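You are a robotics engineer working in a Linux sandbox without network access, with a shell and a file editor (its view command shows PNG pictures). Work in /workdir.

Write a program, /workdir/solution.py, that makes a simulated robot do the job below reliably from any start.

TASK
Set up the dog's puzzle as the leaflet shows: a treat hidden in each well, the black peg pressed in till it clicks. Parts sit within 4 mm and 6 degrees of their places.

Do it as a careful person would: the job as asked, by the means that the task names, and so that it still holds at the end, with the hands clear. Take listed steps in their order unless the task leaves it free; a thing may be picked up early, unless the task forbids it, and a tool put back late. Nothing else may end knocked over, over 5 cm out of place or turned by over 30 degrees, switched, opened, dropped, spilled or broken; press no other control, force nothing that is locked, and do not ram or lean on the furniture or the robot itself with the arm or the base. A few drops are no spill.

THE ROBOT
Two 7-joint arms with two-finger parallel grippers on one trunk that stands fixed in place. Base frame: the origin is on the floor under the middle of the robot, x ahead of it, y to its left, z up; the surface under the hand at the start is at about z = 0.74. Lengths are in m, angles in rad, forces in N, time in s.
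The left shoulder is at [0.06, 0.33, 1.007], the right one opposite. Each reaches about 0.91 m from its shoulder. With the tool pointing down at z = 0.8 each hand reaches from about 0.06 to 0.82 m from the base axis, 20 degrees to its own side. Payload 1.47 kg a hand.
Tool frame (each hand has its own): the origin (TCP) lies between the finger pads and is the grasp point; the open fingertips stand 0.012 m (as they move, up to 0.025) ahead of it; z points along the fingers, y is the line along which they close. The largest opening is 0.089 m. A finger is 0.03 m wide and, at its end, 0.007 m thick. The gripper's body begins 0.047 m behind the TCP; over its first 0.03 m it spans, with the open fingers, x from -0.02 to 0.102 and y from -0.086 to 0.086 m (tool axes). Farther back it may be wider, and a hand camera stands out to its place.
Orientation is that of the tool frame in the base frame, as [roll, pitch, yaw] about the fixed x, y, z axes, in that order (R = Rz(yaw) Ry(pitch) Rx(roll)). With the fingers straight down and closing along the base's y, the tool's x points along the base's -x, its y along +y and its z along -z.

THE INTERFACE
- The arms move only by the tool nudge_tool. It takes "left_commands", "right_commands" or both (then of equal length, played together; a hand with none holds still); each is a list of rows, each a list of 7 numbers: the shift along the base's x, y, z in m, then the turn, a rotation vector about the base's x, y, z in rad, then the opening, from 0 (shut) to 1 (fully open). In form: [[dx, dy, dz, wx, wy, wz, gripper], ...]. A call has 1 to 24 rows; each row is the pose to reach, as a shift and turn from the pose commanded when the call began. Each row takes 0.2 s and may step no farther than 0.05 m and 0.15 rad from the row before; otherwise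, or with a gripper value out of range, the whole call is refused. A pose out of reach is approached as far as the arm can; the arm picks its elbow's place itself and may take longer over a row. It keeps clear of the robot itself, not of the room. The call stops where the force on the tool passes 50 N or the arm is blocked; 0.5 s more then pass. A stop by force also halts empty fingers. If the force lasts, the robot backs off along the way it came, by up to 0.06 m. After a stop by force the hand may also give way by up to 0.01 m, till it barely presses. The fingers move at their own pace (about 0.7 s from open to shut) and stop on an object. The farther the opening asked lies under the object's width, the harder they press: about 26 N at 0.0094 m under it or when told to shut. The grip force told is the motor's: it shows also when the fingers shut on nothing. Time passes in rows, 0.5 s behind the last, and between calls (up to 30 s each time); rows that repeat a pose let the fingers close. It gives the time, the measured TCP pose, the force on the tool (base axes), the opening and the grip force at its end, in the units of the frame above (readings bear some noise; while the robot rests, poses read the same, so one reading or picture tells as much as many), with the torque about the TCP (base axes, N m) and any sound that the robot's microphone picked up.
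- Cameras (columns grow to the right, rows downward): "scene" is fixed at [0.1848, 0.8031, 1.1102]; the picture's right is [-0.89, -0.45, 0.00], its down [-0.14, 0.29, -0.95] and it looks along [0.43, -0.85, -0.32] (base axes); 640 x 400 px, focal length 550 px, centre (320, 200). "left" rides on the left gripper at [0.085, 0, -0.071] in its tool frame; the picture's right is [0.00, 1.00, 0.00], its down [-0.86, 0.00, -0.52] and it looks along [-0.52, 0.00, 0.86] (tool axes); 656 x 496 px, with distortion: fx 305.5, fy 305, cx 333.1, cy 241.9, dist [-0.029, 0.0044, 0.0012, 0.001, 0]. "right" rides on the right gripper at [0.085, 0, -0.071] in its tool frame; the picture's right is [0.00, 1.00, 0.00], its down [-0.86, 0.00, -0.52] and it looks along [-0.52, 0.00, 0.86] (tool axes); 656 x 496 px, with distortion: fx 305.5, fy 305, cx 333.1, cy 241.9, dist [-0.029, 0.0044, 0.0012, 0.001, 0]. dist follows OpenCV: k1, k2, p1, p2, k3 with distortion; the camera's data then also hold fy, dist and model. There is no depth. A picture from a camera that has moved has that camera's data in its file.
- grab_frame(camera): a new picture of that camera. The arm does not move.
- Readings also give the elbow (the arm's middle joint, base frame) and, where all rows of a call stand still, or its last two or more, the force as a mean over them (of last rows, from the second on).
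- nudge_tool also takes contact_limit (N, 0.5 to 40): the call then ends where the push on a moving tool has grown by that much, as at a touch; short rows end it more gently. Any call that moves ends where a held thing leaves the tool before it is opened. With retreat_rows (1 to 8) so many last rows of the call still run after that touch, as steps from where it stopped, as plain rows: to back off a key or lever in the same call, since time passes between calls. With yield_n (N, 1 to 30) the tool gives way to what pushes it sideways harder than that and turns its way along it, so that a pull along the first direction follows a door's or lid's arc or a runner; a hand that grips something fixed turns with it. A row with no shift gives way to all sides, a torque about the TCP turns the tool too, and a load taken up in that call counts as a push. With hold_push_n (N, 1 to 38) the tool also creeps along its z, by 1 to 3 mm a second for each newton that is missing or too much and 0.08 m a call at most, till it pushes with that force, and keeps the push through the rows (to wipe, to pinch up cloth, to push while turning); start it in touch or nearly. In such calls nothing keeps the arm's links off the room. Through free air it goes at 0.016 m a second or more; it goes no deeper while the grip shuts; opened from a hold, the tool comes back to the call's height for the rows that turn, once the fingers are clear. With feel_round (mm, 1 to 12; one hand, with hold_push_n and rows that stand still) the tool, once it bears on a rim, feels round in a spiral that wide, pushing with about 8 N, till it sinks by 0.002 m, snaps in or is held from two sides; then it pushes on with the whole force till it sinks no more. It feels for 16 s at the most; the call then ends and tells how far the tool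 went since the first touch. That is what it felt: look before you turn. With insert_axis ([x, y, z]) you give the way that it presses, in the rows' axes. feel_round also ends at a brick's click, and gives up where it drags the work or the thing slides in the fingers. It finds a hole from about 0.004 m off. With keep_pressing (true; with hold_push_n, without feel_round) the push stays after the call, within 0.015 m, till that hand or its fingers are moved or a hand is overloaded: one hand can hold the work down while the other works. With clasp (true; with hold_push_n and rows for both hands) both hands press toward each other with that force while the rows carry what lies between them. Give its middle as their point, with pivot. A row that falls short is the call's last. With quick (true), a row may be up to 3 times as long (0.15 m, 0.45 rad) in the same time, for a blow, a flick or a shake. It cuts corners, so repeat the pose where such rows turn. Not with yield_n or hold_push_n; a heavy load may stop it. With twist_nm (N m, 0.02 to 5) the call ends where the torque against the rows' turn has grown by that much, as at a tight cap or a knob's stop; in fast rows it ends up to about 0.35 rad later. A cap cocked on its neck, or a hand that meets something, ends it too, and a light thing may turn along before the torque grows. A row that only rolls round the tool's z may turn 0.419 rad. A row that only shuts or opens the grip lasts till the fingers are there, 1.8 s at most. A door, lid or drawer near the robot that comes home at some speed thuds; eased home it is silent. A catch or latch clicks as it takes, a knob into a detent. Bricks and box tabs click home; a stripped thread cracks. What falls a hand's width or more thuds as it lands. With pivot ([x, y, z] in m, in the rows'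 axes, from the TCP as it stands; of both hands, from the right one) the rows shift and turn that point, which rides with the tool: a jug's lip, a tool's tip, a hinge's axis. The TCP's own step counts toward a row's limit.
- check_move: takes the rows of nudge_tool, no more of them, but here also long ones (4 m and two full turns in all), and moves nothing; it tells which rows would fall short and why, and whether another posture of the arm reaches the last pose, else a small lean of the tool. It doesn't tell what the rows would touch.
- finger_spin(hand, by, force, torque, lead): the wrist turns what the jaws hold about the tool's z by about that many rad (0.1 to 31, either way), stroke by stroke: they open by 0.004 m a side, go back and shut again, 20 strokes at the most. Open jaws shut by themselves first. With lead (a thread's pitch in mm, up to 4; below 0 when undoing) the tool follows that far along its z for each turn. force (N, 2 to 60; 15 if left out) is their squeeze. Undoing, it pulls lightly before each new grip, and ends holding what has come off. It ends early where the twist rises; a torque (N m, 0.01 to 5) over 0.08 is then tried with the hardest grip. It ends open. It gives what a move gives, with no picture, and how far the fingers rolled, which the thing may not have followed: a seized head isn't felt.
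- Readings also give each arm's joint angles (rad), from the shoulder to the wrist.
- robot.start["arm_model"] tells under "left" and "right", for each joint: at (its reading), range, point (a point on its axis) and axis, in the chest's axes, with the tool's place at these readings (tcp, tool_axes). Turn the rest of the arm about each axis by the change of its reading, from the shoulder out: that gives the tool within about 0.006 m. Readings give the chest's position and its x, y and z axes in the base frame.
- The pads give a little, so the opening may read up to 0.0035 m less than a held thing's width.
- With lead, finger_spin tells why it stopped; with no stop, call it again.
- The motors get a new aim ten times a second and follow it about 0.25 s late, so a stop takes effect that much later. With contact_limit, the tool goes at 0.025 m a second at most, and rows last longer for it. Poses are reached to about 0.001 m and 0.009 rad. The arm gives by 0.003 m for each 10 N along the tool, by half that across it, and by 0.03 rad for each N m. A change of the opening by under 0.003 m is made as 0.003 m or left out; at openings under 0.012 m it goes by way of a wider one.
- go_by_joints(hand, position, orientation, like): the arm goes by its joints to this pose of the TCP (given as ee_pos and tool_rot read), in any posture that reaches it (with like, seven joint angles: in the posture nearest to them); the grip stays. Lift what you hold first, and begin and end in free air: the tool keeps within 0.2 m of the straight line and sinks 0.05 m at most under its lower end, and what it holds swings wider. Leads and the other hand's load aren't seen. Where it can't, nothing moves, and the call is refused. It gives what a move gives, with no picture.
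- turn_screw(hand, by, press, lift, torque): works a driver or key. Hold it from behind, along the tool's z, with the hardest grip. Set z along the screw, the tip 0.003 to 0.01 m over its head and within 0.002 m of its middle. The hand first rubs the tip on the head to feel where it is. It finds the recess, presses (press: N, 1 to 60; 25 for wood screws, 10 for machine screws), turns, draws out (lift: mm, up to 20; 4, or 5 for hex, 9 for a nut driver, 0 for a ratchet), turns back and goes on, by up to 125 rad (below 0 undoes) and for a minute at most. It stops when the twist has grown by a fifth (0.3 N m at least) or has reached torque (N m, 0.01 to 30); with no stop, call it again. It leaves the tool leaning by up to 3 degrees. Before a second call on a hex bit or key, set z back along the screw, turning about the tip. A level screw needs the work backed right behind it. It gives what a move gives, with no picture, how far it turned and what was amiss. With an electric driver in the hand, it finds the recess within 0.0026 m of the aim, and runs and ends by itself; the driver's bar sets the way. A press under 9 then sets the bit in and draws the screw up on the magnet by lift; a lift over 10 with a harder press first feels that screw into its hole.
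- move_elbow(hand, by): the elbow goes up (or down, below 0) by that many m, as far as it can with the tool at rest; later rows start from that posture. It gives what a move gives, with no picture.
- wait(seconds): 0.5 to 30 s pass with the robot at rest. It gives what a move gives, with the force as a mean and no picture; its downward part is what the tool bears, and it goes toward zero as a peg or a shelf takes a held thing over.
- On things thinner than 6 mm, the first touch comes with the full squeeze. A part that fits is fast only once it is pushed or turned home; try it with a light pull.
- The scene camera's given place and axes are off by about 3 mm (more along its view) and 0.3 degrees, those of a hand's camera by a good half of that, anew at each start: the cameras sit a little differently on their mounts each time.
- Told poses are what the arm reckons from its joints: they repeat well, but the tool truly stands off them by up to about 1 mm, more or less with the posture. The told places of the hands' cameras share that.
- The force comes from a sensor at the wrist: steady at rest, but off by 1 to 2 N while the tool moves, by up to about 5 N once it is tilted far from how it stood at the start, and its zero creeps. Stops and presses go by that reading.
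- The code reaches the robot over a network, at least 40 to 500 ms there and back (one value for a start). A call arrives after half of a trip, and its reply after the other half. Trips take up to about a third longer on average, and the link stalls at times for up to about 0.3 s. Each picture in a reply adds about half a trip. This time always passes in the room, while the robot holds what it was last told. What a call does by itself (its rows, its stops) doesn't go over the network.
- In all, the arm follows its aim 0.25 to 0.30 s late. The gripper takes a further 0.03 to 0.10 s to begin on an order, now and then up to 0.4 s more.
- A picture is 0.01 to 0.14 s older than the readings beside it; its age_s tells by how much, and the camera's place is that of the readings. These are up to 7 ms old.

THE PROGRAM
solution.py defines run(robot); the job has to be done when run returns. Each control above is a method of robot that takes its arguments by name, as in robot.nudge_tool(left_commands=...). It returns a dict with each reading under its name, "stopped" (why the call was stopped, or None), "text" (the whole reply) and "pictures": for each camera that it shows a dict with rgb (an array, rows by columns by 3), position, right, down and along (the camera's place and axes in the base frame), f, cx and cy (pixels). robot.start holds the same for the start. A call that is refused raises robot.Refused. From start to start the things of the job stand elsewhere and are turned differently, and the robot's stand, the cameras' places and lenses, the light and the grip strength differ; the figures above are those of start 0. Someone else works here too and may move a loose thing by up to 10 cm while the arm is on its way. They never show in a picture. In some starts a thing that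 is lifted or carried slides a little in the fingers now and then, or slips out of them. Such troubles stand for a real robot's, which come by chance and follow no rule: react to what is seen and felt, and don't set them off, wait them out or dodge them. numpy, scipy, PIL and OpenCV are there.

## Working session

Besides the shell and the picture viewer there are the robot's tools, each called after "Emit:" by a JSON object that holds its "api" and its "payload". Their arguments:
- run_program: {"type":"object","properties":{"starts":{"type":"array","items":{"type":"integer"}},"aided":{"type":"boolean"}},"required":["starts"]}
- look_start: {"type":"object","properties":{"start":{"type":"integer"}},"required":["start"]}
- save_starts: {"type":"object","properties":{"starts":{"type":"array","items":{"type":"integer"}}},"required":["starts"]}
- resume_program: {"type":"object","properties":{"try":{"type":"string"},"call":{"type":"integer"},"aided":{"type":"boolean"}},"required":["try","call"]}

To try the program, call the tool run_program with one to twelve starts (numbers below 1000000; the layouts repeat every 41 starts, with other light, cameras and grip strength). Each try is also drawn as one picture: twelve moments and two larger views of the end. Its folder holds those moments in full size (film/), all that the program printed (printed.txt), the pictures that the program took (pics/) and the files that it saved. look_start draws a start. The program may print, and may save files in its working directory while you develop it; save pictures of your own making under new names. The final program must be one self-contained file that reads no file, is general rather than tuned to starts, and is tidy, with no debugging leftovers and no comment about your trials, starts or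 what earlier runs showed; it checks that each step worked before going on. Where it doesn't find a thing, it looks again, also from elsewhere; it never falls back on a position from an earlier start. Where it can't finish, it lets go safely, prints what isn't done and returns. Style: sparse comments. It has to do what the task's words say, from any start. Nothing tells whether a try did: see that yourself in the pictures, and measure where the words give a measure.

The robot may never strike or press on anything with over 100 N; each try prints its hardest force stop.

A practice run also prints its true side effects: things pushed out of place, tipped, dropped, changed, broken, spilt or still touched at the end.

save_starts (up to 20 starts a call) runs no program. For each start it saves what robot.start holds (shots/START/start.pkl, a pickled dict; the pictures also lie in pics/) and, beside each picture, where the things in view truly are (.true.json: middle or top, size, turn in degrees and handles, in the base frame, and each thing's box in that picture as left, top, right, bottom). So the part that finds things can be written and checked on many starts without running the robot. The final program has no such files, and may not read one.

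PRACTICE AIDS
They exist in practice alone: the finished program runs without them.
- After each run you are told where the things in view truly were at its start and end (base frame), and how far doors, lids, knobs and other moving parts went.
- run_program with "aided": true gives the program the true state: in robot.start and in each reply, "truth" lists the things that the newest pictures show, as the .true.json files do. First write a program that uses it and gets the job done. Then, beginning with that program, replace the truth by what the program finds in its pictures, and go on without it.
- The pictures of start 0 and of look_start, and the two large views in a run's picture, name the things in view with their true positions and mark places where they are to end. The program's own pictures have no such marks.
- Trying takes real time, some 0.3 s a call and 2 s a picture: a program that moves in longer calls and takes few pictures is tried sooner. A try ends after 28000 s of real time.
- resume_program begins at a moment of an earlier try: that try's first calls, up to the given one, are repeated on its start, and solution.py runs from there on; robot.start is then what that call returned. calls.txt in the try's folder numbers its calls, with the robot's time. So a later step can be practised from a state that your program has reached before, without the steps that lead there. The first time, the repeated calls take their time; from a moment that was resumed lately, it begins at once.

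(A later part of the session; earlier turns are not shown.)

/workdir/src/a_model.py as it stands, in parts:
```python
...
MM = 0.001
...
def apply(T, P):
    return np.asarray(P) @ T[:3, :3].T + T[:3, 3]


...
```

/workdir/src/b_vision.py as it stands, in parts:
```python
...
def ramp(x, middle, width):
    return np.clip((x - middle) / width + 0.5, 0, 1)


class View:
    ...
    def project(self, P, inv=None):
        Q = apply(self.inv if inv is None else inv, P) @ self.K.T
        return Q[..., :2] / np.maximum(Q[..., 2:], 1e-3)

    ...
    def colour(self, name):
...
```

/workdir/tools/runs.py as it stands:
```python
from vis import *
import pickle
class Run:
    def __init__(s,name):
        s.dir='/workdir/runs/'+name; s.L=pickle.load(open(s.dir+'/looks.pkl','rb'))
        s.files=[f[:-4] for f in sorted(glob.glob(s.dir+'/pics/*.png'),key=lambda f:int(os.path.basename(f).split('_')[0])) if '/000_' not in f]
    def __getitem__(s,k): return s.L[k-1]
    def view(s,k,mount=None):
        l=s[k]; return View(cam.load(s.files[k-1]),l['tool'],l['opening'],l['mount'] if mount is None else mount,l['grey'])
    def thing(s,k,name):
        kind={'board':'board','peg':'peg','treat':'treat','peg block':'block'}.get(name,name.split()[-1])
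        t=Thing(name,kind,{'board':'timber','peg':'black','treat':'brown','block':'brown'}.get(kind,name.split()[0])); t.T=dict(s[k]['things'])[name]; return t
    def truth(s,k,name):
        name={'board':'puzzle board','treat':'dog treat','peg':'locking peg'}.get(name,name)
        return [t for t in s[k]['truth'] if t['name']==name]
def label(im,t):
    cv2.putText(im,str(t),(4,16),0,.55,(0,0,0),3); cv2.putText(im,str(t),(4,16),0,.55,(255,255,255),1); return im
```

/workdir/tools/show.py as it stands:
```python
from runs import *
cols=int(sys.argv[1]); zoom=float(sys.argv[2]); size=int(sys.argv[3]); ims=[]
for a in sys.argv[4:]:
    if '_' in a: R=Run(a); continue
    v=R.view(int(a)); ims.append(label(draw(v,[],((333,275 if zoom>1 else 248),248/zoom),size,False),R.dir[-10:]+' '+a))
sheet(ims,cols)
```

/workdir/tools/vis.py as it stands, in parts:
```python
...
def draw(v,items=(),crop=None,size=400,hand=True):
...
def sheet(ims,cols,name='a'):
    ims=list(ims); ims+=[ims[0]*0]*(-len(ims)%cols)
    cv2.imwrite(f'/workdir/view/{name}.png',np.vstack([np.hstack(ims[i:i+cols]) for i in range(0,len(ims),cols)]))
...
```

```bash
cd /workdir; sed -n 250,305p runs/011_start1/printed.txt | cut -c1-230 | grep -v "take<bring  \|rise<\|straighten"; echo ......;  sed -n 236,325p runs/011_start3/printed.txt | cut -c1-230 | grep -v "take<bring  \|rise<\|straighten\|view_of<"
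```

```text
    plan right peg cost 4.42 [ 0.54 -0.37  0.77 -1.    0.84  0.  ]
#179 LOOK 38 right take<bring
    sight True [0.40] peg [ 553.83 -395.5   749.64] yaw 122.5 lean 82.5 | err [-0.17 -0.5  -0.36] yaw -121.0 tilt 82
#181 t418 r take<bring {'contact_limit': 4} [ 540.  -373.1  770.2] F [0.0, 0.4, -0.7] op 44.4 
#182 t420 r grip<take  [ 539.5 -373.1  770.1] F [-0.1, 0.3, -0.7] op 23.6 
#183 t423 r bring<lock {'contact_limit': 8} [ 539.2 -373.3  800.1] F [0.2, 0.4, -0.9] op 23.6 
#184 LOOK 39 right bring<lock
    sight_load (0.68 106) grip [-8.62 -0.74 17.72] axis [-0.56 -0.   -0.83] peg [ 554.01 -394.97  779.24] yaw 121.8 lean 82.1 | err [ 0.01  0.03 -1.76] yaw -128.0 tilt 81
#185 t427 r hover<set_down  [ 493.7 -169.7  878.5] F [-0.1, -0.3, -0.3] op 23.6 
#186 t431 r hover<set_down  [441.2  64.1 853.6] F [0.2, 0.3, -0.6] op 23.6 
#187 LOOK 40 right hover<set_down
    sight_load (0.72 113) grip [-8.23  0.21 17.43] axis [-0.56 -0.04 -0.82] peg [444.96  48.1  824.75] yaw -80.3 lean 2.4 | err [-0.04 -0.9  -1.25] yaw 76.0 tilt 2
    track_board (0.67 631) {0.45} board [429.99  -3.25 761.69] yaw 16.7 lean 0.1 | err [-0.01 -0.25 -1.31] yaw 17.0 tilt 0
#188 t434 r set_down<bring  [440.3  64.1 830.3] F [0.2, 0.3, -0.8] op 23.6 
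#189 t436 r set_down<bring {'contact_limit': 4} [440.8  64.1 823.1] F [0.2, 0.4, -0.6] op 23.6 {'stopped': 'stopped in row 7 (right hand): the force on the tool changed by as much as was asked'}
#190 t438 r grip<set_down  [440.9  64.1 823.1] F [0.3, 0.3, -0.5] op 23.6 
#191 t441 r set_down<bring {'hold_push_n': 8, 'insert_axis': [0, 0, -1], 'feel_round': 4} [441.5  64.6 809.3] F [0.6, 0.0, 0.5] op 23.6 {'stopped': 'stopped in row 3 (right hand): it sank and bears again, or is held from two sides
#192 t442 r set_down<bring  [441.6  64.5 809.3] F [0.2, 0.0, -0.3] op 23.6 
#193 t444 r grip<release  [441.6  64.6 809.3] F [0.1, 0.5, -0.6] op 30.4 
#195 t449 r view_of<lock  [453.5  -0.3 843.2] F [-0.5, -0.3, 0.0] op 88.8 
#196 LOOK 41 right view_of<lock
    track_board (0.90 863) {0.94} board [429.94  -3.67 762.62] yaw 16.6 lean 0.1 | err [-0.06 -0.67 -0.38] yaw 17.0 tilt 0
    sight False [0.30] peg [443.33  47.3  782.59] yaw 16.6 lean 0.1 | err [-0.67 -1.7   0.59] yaw 76.0 tilt 2
Trying again: the peg is not in its hole
#198 t456 r park<view_of  [ 359.9 -460.1  999.8] F [0.0, 0.0, -0.4] op 88.8 
#200 t462 l view_of<locate  [396.1  53.3 900.7] F [0.4, -0.1, -0.5] op 88.8 
#202 LOOK 42 left view_of<locate
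#203 t466 l view_of<locate  [ 398.1   53.4 1022.1] F [0.1, 0.1, -0.7] op 88.8 
#204 LOOK 43 left view_of<locate
#205 t469 l view_of<locate  [ 406.   210.5 1001.5] F [0.6, 0.2, -0.2] op 88.8 
#206 LOOK 44 left view_of<locate
#207 t473 l view_of<locate  [ 737.4  204.1 1001.5] F [0.2, 0.4, -0.5] op 88.8 
#208 LOOK 45 left view_of<locate
#209 t478 l park<view_of  [ 359.6  460.2 1000. ] F [0.0, -0.1, -0.5] op 88.8 
#211 t483 r view_of<locate  [ 740.5 -322.7 1000.7] F [-0.5, -0.8, -0.5] op 88.8 
#212 LOOK 46 right view_of<locate
#213 t487 r view_of<locate  [ 404.7 -347.1 1001.9] F [-0.2, -0.6, -0.3] op 88.8 
#214 LOOK 47 right view_of<locate
#215 t490 r view_of<locate  [ 510.5  -72.8 1001.5] F [-0.3, -0.6, -0.2] op 88.8 
#217 LOOK 48 right view_of<locate
#218 t496 r park<view_of  [ 360.2 -460.4 1000.5] F [0.1, -0.3, -0.3] op 88.8 
#219 t498 l view_of<locate  [ 366.6  388.3 1002.1] F [0.3, 0.0, -0.7] op 88.8 
#220 LOOK 49 left view_of<locate
#221 t501 l park<view_of  [ 360.3  460.2 1000.5] F [0.0, 0.0, -0.4] op 88.8 
#222 t504 r view_of<locate  [ 557.  -504.8 1001.8] F [-0.2, -0.3, -0.4] op 88.8 
#223 LOOK 50 right view_of<locate
Trying again: the peg was not found
#224 t508 r park<view_of  [ 359.9 -460.3 1000.8] F [0.0, -0.1, -0.4] op 88.8 
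......
#165 t321 r bring<lock {'contact_limit': 8} [ 510.3 -322.1  801.3] F [0.4, -0.2, -1.0] op 23.5 
#166 LOOK 36 right bring<lock
    sight_load (0.71 108) grip [-8.1  -0.11 16.49] axis [-0.73 -0.01 -0.68] peg [ 510.33 -300.2   780.73] yaw -83.3 lean 82.6 | err [ 0.33  0.8  -0.27] yaw 170.0 tilt 82
#167 t325 r hover<set_down  [ 554.9 -212.8  875. ] F [0.0, 0.1, -0.4] op 23.5 
#168 t328 r hover<set_down  [ 593.9 -115.5  849.1] F [0.5, 0.0, -0.3] op 23.5 
#169 LOOK 37 right hover<set_down
    sight_load (0.68 104) grip [-8.07 -0.25 16.56] axis [-0.73  0.01 -0.69] peg [ 580.67 -103.75  824.69] yaw 140.8 lean 0.9 | err [-0.33  0.25 -1.31] yaw -1.0 tilt 1
    track_board (0.35 298) {0.44} board [548.98 -63.1  762.43] yaw -111.2 lean 0.0 | err [-0.02 -0.1  -0.57] yaw -111.0 tilt 0
#170 t330 r set_down<bring  [ 594.1 -116.9  826.9] F [0.7, 0.4, -0.3] op 23.5 
#171 t333 r set_down<bring {'contact_limit': 4} [ 594.3 -116.   812.6] F [0.9, 0.1, 0.2] op 23.5 {'stopped': 'stopped in row 10 (right hand): the force on the tool changed by as much as was asked'}
#172 t334 r grip<set_down  [ 594.3 -116.   812.8] F [0.4, 0.3, 0.1] op 23.5 
#173 t340 r set_down<bring {'hold_push_n': 8, 'insert_axis': [0, 0, -1], 'feel_round': 4} [ 594.3 -115.6  807.5] F [0.4, 0.1, -0.3] op 23.5 {'stopped': 'stopped in row 3 (right hand): it sank and bears again, or is held from two s
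#174 t341 r set_down<bring  [ 594.3 -115.6  807.5] F [0.1, 0.4, -0.4] op 23.5 
#175 t342 r grip<release  [ 593.9 -115.7  807.9] F [-1.3, -0.7, 1.6] op 30.0 
    track_board (0.94 910) {0.95} board [548.6  -62.66 762.87] yaw -111.2 lean 0.0 | err [-0.4   0.34 -0.13] yaw -111.0 tilt 0
    sight False [0.25] peg [ 580.64 -104.48  782.88] yaw -111.2 lean 0.0 | err [-0.36  0.52 -1.12] yaw -1.0 tilt 1
Trying again: the peg is not in its hole
    examine False [0.27] None
#189 t369 r park<view_of  [ 359.6 -460.5  999.5] F [0.1, 0.6, -0.2] op 88.8 
#194 t381 l park<view_of  [ 359.7  460.2 1000.1] F [0.2, 0.2, 0.3] op 88.8 
    examine False [0.34] None
#206 t407 r park<view_of  [ 359.1 -460.5  999.8] F [-0.1, 0.4, 0.0] op 88.8 
#209 t411 l park<view_of  [ 359.8  459.9 1000.3] F [0.1, 0.3, 0.2] op 88.8 
Trying again: the peg was not found
#212 t417 r park<view_of  [ 359.9 -460.1  999.8] F [0.0, 0.3, -0.3] op 88.8 
#217 t427 l park<view_of  [ 359.3  459.8 1000.1] F [0.2, 0.4, 0.3] op 88.8 
    examine True [0.34] peg [ 581.2  -103.69  782.83] yaw 7.8 lean 0.0 | err [ 0.2   1.31 -1.17] yaw -1.0 tilt 1
    track_board (0.92 730) {0.96} board [548.67 -62.77 762.86] yaw -111.2 lean 0.0 | err [-0.33  0.23 -0.14] yaw -111.0 tilt 0
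    sight True [0.47] peg [ 581.07 -104.18  782.89] yaw 7.4 lean 0.0 | err [ 0.07  0.82 -1.11] yaw -1.0 tilt 1
#231 t453 r press<lock  [ 581.1 -105.1  850.5] F [0.1, 0.3, 0.0] op 0.0 
#232 t456 r press<lock {'contact_limit': 3} [ 581.1 -104.7  833.3] F [0.1, 0.2, 0.1] op 0.0 {'stopped': 'stopped in row 8 (right hand): the force on the tool changed by as much as was asked'}
#233 t458 r press<lock {'hold_push_n': 14, 'insert_axis': [0, 0, -1], 'yield_n': 2} [ 582.3 -104.9  830.9] F [-2.3, -1.4, 13.6] op 0.0 
#234 t460 r press<lock {'hold_push_n': 26, 'insert_axis': [0, 0, -1], 'yield_n': 2} [ 582.  -104.4  823.1] F [-1.6, -0.8, 24.2] op 0.0 {'heard': 'snap'}
    count_treats ['green', 'orange', 'purple'] 3
    plan left treat cost 0.83 [0.74 0.22 0.78 0.28 0.   0.  ]
#236 t466 r park<take  [ 360.7 -460.1  999.1] F [0.4, 0.5, -0.5] op 0.0 
#238 LOOK 60 left take<bring
    sight True [0.91] treat [741.33 221.98 751.82] yaw 15.1 lean 0.0 | err [ 0.33 -0.02 -0.18] yaw -75.0 tilt 0
```

```bash
cd /workdir; sed -n 384,565p runs/011_start3/printed.txt | cut -c1-200 | grep "sight\|examine \|Trying\|plan\|LOOK.*examine\|LOOK.*cover" | head -70; echo; sed -n 376,440p runs/011_start2/printed.txt | cut -c1-200 | grep "sight\|examine \|Trying\|plan\|LOOK.*examine\|LOOK.*cover"; cd tools; python show.py 4 1.6 380 011_start0 23 24 65 66 72 73 011_start1 41 42 011_start3 37 38 011_start1 40 011_start0 77
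```

```text
    sight False [0.00] blue lid [533.07 225.61 759.2 ] yaw -0.4 lean 0.0 | err [ -0.93 -86.39   0.2 ] yaw 79.0 tilt 0
Trying again: the blue lid is not where it was
#284 t556 l view_of<examine  [531.2 317.6 870.9] F [-0.1, 0.1, 0.3] op 88.8 
#285 LOOK 71 left view_of<examine
#286 t561 l view_of<examine  [531.7 309.  871. ] F [0.0, 0.5, 0.1] op 88.8 
#288 LOOK 72 left view_of<examine
    examine True [0.91] blue lid [534.66 313.07 739.6 ] yaw 175.5 lean 173.7 | err [  0.66   1.07 -19.4 ] yaw 79.0 tilt 0
    plan None blue lid cost inf None
    plan None blue lid cost inf None
Trying again: there is no way to bring the blue lid
#291 t576 l view_of<examine  [532.1 317.3 871. ] F [0.2, 0.1, 0.4] op 88.8 
#292 LOOK 74 left view_of<examine
#293 t581 l view_of<examine  [532.5 308.5 871.3] F [-0.2, 0.5, 0.0] op 88.8 
#294 LOOK 75 left view_of<examine
    examine True [0.91] blue lid [534.62 313.32 739.14] yaw 172.2 lean 174.0 | err [  0.62   1.32 -19.86] yaw 79.0 tilt 0
    plan None blue lid cost inf None
    plan None blue lid cost inf None
Trying again: there is no way to bring the blue lid
#297 t598 l view_of<examine  [532.  316.6 871.2] F [-0.1, 0.3, 0.2] op 88.8 
#298 LOOK 77 left view_of<examine
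#299 t603 l view_of<examine  [532.3 309.5 871.3] F [0.2, 0.4, 0.3] op 88.8 
#300 LOOK 78 left view_of<examine
    examine True [0.93] blue lid [534.49 312.93 739.1 ] yaw 173.6 lean 174.8 | err [  0.49   0.93 -19.9 ] yaw 79.0 tilt 0
    plan None blue lid cost inf None
    plan None blue lid cost inf None
Trying again: there is no way to bring the blue lid
#303 t618 l view_of<examine  [533.4 317.7 871.4] F [0.0, 0.3, 0.3] op 88.8 
#304 LOOK 80 left view_of<examine
#305 t622 l view_of<examine  [533.  312.8 871.2] F [0.0, 0.5, 0.2] op 88.8 
#306 t625 l view_of<examine  [533.6 308.3 870.8] F [0.2, 0.4, 0.3] op 88.8 
#308 LOOK 81 left view_of<examine
    examine True [0.80] blue lid [533.72 312.82 739.15] yaw 176.8 lean 180.0 | err [ -0.28   0.82 -19.85] yaw 79.0 tilt 0
    plan None blue lid cost inf None
    plan None blue lid cost inf None
Trying again: there is no way to bring the blue lid
#311 t641 l view_of<examine  [532.2 316.6 871.4] F [0.1, 0.4, 0.2] op 88.8 
#312 LOOK 83 left view_of<examine
#313 t646 l view_of<examine  [532.6 308.8 870.9] F [0.0, 0.3, -0.2] op 88.8 
#314 LOOK 84 left view_of<examine
    examine True [0.93] blue lid [534.61 313.01 739.53] yaw 163.7 lean 173.3 | err [  0.61   1.01 -19.47] yaw 79.0 tilt 0
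    plan None blue lid cost inf None
    plan None blue lid cost inf None
Trying again: there is no way to bring the blue lid
#317 t661 l view_of<examine  [530.9 316.4 871.1] F [0.0, 0.3, 0.1] op 88.8 
#318 LOOK 86 left view_of<examine
#319 t666 l view_of<examine  [530.5 309.3 871.2] F [0.1, 0.1, 0.0] op 88.8 
#321 LOOK 87 left view_of<examine
    examine True [0.85] blue lid [532.39 313.   759.72] yaw 0.1 lean 5.8 | err [-1.61  1.    0.72] yaw 79.0 tilt 0
    plan left blue lid cost 1.13 [ 0.53  0.31  0.79 -0.1   0.    0.  ]
    sight True [0.75] blue lid [532.27 312.98 759.32] yaw -4.3 lean 5.8 | err [-1.73  0.98  0.32] yaw 79.0 tilt 0
    sight_load (0.70 95) grip [ 3.96 -0.14 13.24] axis [ 0.07  0.02 -1.  ] blue lid [ 470.09 -133.46  817.63] yaw 4.8 lean 9.9 | err [-0.91  0.54 -0.37] yaw 89.0 tilt 6
    sight_load (0.74 91) grip [ 3.62 -0.07 13.28] axis [ 0.06  0.02 -1.  ] blue lid [ 468.39 -133.66  815.9 ] yaw 5.2 lean 0.6 | err [-0.61  0.34 -0.1 ] yaw 90.0 tilt 4
#342 LOOK 91 left cover<insist
    sight True [0.92] blue lid [ 465.45 -132.85  782.41] yaw 4.6 lean 0.4 | err [-2.55  1.15 -1.59] yaw 92.0 tilt 0
    plan left yellow lid cost 1.71 [0.77 0.05 0.79 0.26 0.35 0.  ]
    sight True [0.97] yellow lid [762.77  52.54 758.66] yaw 0.4 lean 0.0 | err [-1.23  0.54 -0.34] yaw 47.0 tilt 0
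    sight_load (0.79 56) grip [-7.94 -0.11 14.21] axis [ 0.34  0.01 -0.94] yellow lid [499.83 -44.08 816.73] yaw 4.9 lean 1.0 | err [-1.17 -0.08 -1.27] yaw 52.0 tilt 1
#355 LOOK 94 left cover<insist
    sight False [0.44] yellow lid [501.35 -45.05 785.22] yaw 4.9 lean 0.1 | err [-0.65 -0.05  1.22] yaw 51.0 tilt 0
Trying again: the yellow lid does not sit in its ring
#360 t748 r view_of<examine  [501.  -42.  903.1] F [0.2, 0.8, -0.4] op 88.8 
#361 LOOK 96 right view_of<examine
#362 t753 r view_of<examine  [505.6 -47.4 903.1] F [0.4, 0.9, -0.3] op 88.8 
#363 LOOK 97 right view_of<examine
    examine True [0.75] yellow lid [502.93 -43.96 771.21] yaw -178.2 lean 180.0 | err [  0.93   1.04 -12.79] yaw 51.0 tilt 0
    plan None yellow lid cost inf None
    plan None yellow lid cost inf None
Trying again: there is no way to bring the yellow lid
#372 t776 r view_of<examine  [494.9 -26.9 902.6] F [0.1, 0.4, -0.1] op 88.8 
#373 LOOK 101 right view_of<examine

#264 LOOK 59 left cover<insist
    sight False [0.24] yellow lid [508.49 -54.95 784.87] yaw -18.9 lean 0.2 | err [0.49 0.05 0.87] yaw -134.0 tilt 0
Trying again: the yellow lid does not sit in its ring
#268 t498 r view_of<examine  [503.  -47.3 902.3] F [-0.3, -0.8, -0.1] op 88.8 
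#269 LOOK 61 right view_of<examine
#270 t503 r view_of<examine  [508.2 -53.6 902.2] F [-0.2, -0.7, 0.1] op 88.8 
#271 LOOK 62 right view_of<examine
    examine True [0.72] yellow lid [509.11 -55.09 767.54] yaw -174.6 lean 180.0 | err [  1.11  -0.09 -16.46] yaw -134.0 tilt 0
    plan None yellow lid cost inf None
    plan None yellow lid cost inf None
Trying again: there is no way to bring the yellow lid
#274 t516 r view_of<examine  [496.9 -52.4 903.9] F [-0.1, -0.9, 0.0] op 88.8 
#275 LOOK 64 right view_of<examine
#276 t521 r view_of<examine  [504.1 -58.2 903.3] F [-0.2, -0.7, 0.1] op 88.8 
#278 LOOK 65 right view_of<examine
    examine True [0.67] yellow lid [509.3  -54.97 767.44] yaw -169.0 lean 180.0 | err [  1.3    0.03 -16.56] yaw -134.0 tilt 0
    plan None yellow lid cost inf None
    plan None yellow lid cost inf None
Trying again: there is no way to bring the yellow lid
#281 t538 r view_of<examine  [497.4 -50.4 904. ] F [0.0, -0.9, 0.1] op 88.8 
#282 LOOK 67 right view_of<examine
#283 t543 r view_of<examine  [502.7 -57.6 903.9] F [-0.1, -0.9, 0.1] op 88.8 
#284 LOOK 68 right view_of<examine
    examine True [0.62] yellow lid [509.24 -55.59 787.86] yaw 6.2 lean 0.0 | err [ 1.24 -0.59  3.86] yaw -134.0 tilt 0
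    plan right yellow lid cost 0.49 [ 0.51 -0.06  0.81  0.79  0.    0.  ]
    sight True [0.87] yellow lid [509.   -55.24 787.74] yaw 3.6 lean 0.0 | err [ 1.   -0.24  3.74] yaw -134.0 tilt 0
    sight_load (0.81 102) grip [-0.89  0.09 16.94] axis [ 0.01 -0.   -1.  ] yellow lid [507.42 -56.01 813.75] yaw -0.9 lean 0.6 | err [ 0.42 -1.01 -1.25] yaw -139.0 tilt 1
    sight_load (0.84 106) grip [-0.72  0.34 17.08] axis [ 0.02 -0.   -1.  ] yellow lid [508.94 -54.01 816.11] yaw -1.6 lean 0.4 | err [-0.06 -1.01 -0.89] yaw -139.0 tilt 1
#305 LOOK 72 right cover<insist
    sight True [0.74] yellow lid [506.78 -55.44 783.15] yaw -2.6 lean 0.3 | err [-0.22 -1.44 -0.85] yaw -137.0 tilt 0
```

View /workdir/view/a.png

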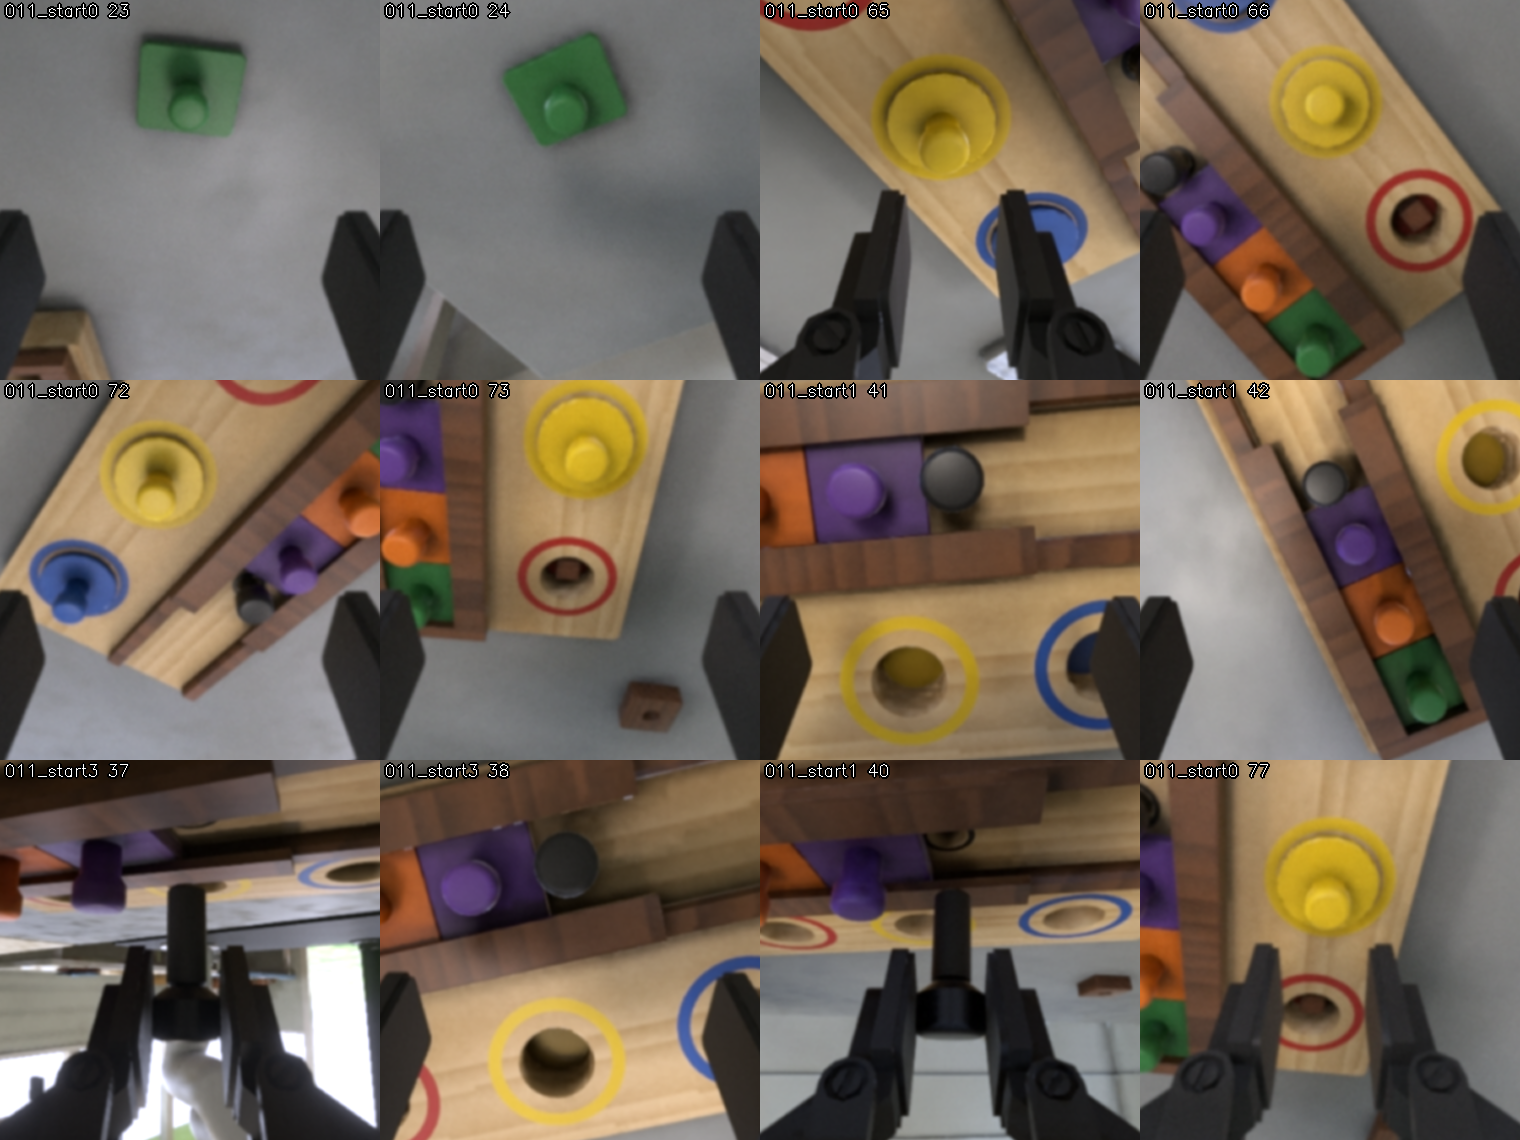

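```bash
cd /workdir; cp -r src old/src3; cat > solution.py <<'E'
import numpy as np
def run(robot):
    def n(dz, w, rows=2):
        r = robot.nudge_tool(left_commands=[[0,0,dz*min(1,(k+1)/max(rows-1,1)),0,0,0,w/88.8] for k in range(rows)])
        print('dz', dz, 'ask', w, 'op %.1f' % (r['left_opening']*1000), 'gf', r['left_grip_force'], r['stopped'])
    for w in (15.5, 14.5, 13, 11):
        n(0, w); n(0.03, w, 4); n(-0.03, w, 5); n(0, 29)
    n(0.04, 29, 3); n(0, 14.5); n(0, 29); n(0, 13)
E
```

```text
(no output)
```

Emit:
{"api": "resume_program", "payload": {"try": "011_start0", "call": 30, "aided": true}}

```text
start 0: the program ran to its end; ended at 97 s after 20 calls; force stops 0; side effects: none; picture: runs/012_start0/film.png
truly, at the start (base frame, m): puzzle board middle [0.549, -0.071, 0.763], turned 94.0 degrees; dog treat middle [0.597, 0.268, 0.752], turned -93.0 degrees; dog treat middle [0.606, 0.224, 0.752], turned -86.0 degrees; dog treat middle [0.615, 0.18, 0.752], turned -79.0 degrees; dog treat middle [0.642, 0.278, 0.752], turned -72.0 degrees; dog treat middle [0.651, 0.234, 0.752], turned -65.0 degrees; dog treat middle [0.66, 0.189, 0.752], turned -58.0 degrees; blue lid middle [0.527, 0.372, 0.759], turned 87.0 degrees; red lid middle [0.87, 0.225, 0.759], turned 50.0 degrees; yellow lid middle [0.447, 0.288, 0.759], turned -166.0 degrees; orange slider middle [0.604, -0.293, 0.757], turned -94.0 degrees; purple slider middle [0.747, -0.179, 0.757], turned 176.0 degrees; green slider middle [0.42, -0.401, 0.757], turned 81.0 degrees; locking peg middle [0.56, -0.482, 0.75], turned -106.0 degrees; treat dish middle [0.628, 0.229, 0.746], turned -78.0 degrees; peg block middle [0.707, -0.323, 0.749], turned -90.0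 degrees
truly, at the end (base frame, m): puzzle board middle [0.549, -0.071, 0.763], turned 94.0 degrees; dog treat middle [0.597, 0.268, 0.752], turned -93.0 degrees; dog treat middle [0.606, 0.224, 0.752], turned -86.0 degrees; dog treat middle [0.615, 0.18, 0.752], turned -79.0 degrees; dog treat middle [0.642, 0.278, 0.752], turned -72.0 degrees; dog treat middle [0.651, 0.234, 0.752], turned -65.0 degrees; dog treat middle [0.66, 0.189, 0.752], turned -58.0 degrees; blue lid middle [0.527, 0.372, 0.759], turned 87.0 degrees; red lid middle [0.87, 0.225, 0.759], turned 50.0 degrees; yellow lid middle [0.447, 0.288, 0.759], turned -166.0 degrees; orange slider middle [0.604, -0.293, 0.757], turned -94.0 degrees; purple slider middle [0.747, -0.179, 0.757], turned 176.0 degrees; green slider middle [0.42, -0.401, 0.757], turned 81.0 degrees; locking peg middle [0.56, -0.482, 0.75], turned -106.0 degrees; treat dish middle [0.628, 0.229, 0.746], turned -78.0 degrees; leaflet middle [0.931, -0.047, 0.873], turned -88.0 degrees
dz 0 ask 15.5 op 16.8 gf 2.5 None
dz 0.03 ask 15.5 op 16.8 gf 2.6 None
dz -0.03 ask 15.5 op 16.8 gf 2.1 None
dz 0 ask 29 op 29.6 gf 0.0 None
dz 0 ask 14.5 op 16.4 gf 4.6 None
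dz 0.03 ask 14.5 op 16.4 gf 4.3 None
dz -0.03 ask 14.5 op 16.4 gf 4.5 None
dz 0 ask 29 op 29.3 gf 0.0 None
dz 0 ask 13 op 16.4 gf 7.2 None
dz 0.03 ask 13 op 16.4 gf 7.0 None
dz -0.03 ask 13 op 16.4 gf 6.5 None
dz 0 ask 29 op 28.9 gf 0.1 None
dz 0 ask 11 op 16.4 gf 12.0 None
dz 0.03 ask 11 op 16.4 gf 11.5 None
dz -0.03 ask 11 op 16.4 gf 11.6 None
dz 0 ask 29 op 29.6 gf 0.0 None
dz 0.04 ask 29 op 29.6 gf 0.1 None
dz 0 ask 14.5 op 14.4 gf 0.0 None
dz 0 ask 29 op 29.6 gf 0.0 None
dz 0 ask 13 op 12.3 gf 0.1 None
```

```bash
cd /workdir/tools; cat > /tmp/t.py <<'E'
import sys; sys.path.insert(0,'/workdir/tools')
from runs import *
ims=[]
for r,ks in (('011_start1',(41,42)),('011_start3',(38,)),('011_start0',(72,)),('011_start2',(60,)),('011_start1',(40,))):
    R=Run(r)
    for k in ks:
        v=R.view(k); b=R.thing(k,'board'); c=v.project(apply(b.T,MM*np.array([27.4,45,55])))
        h,s,vv=cv2.split(v.hsv)
        plain=ramp(-s*vv/(vv+0.1),-0.18,0.12)
        M=np.array([[2.,0,125-2*c[0]],[0,2,125-2*c[1]]])
        ims.append([draw(v,[],(c,62.5),250,False)]+[cv2.warpAffine(np.dstack([(m*255).astype(np.uint8)]*3),M,(250,250)) for m in (v.colour('black'),plain)])
sheet([ims[j][i] for i in range(3) for j in range(len(ims))],len(ims))
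E
python /tmp/t.py
```

```text
(no output)
```

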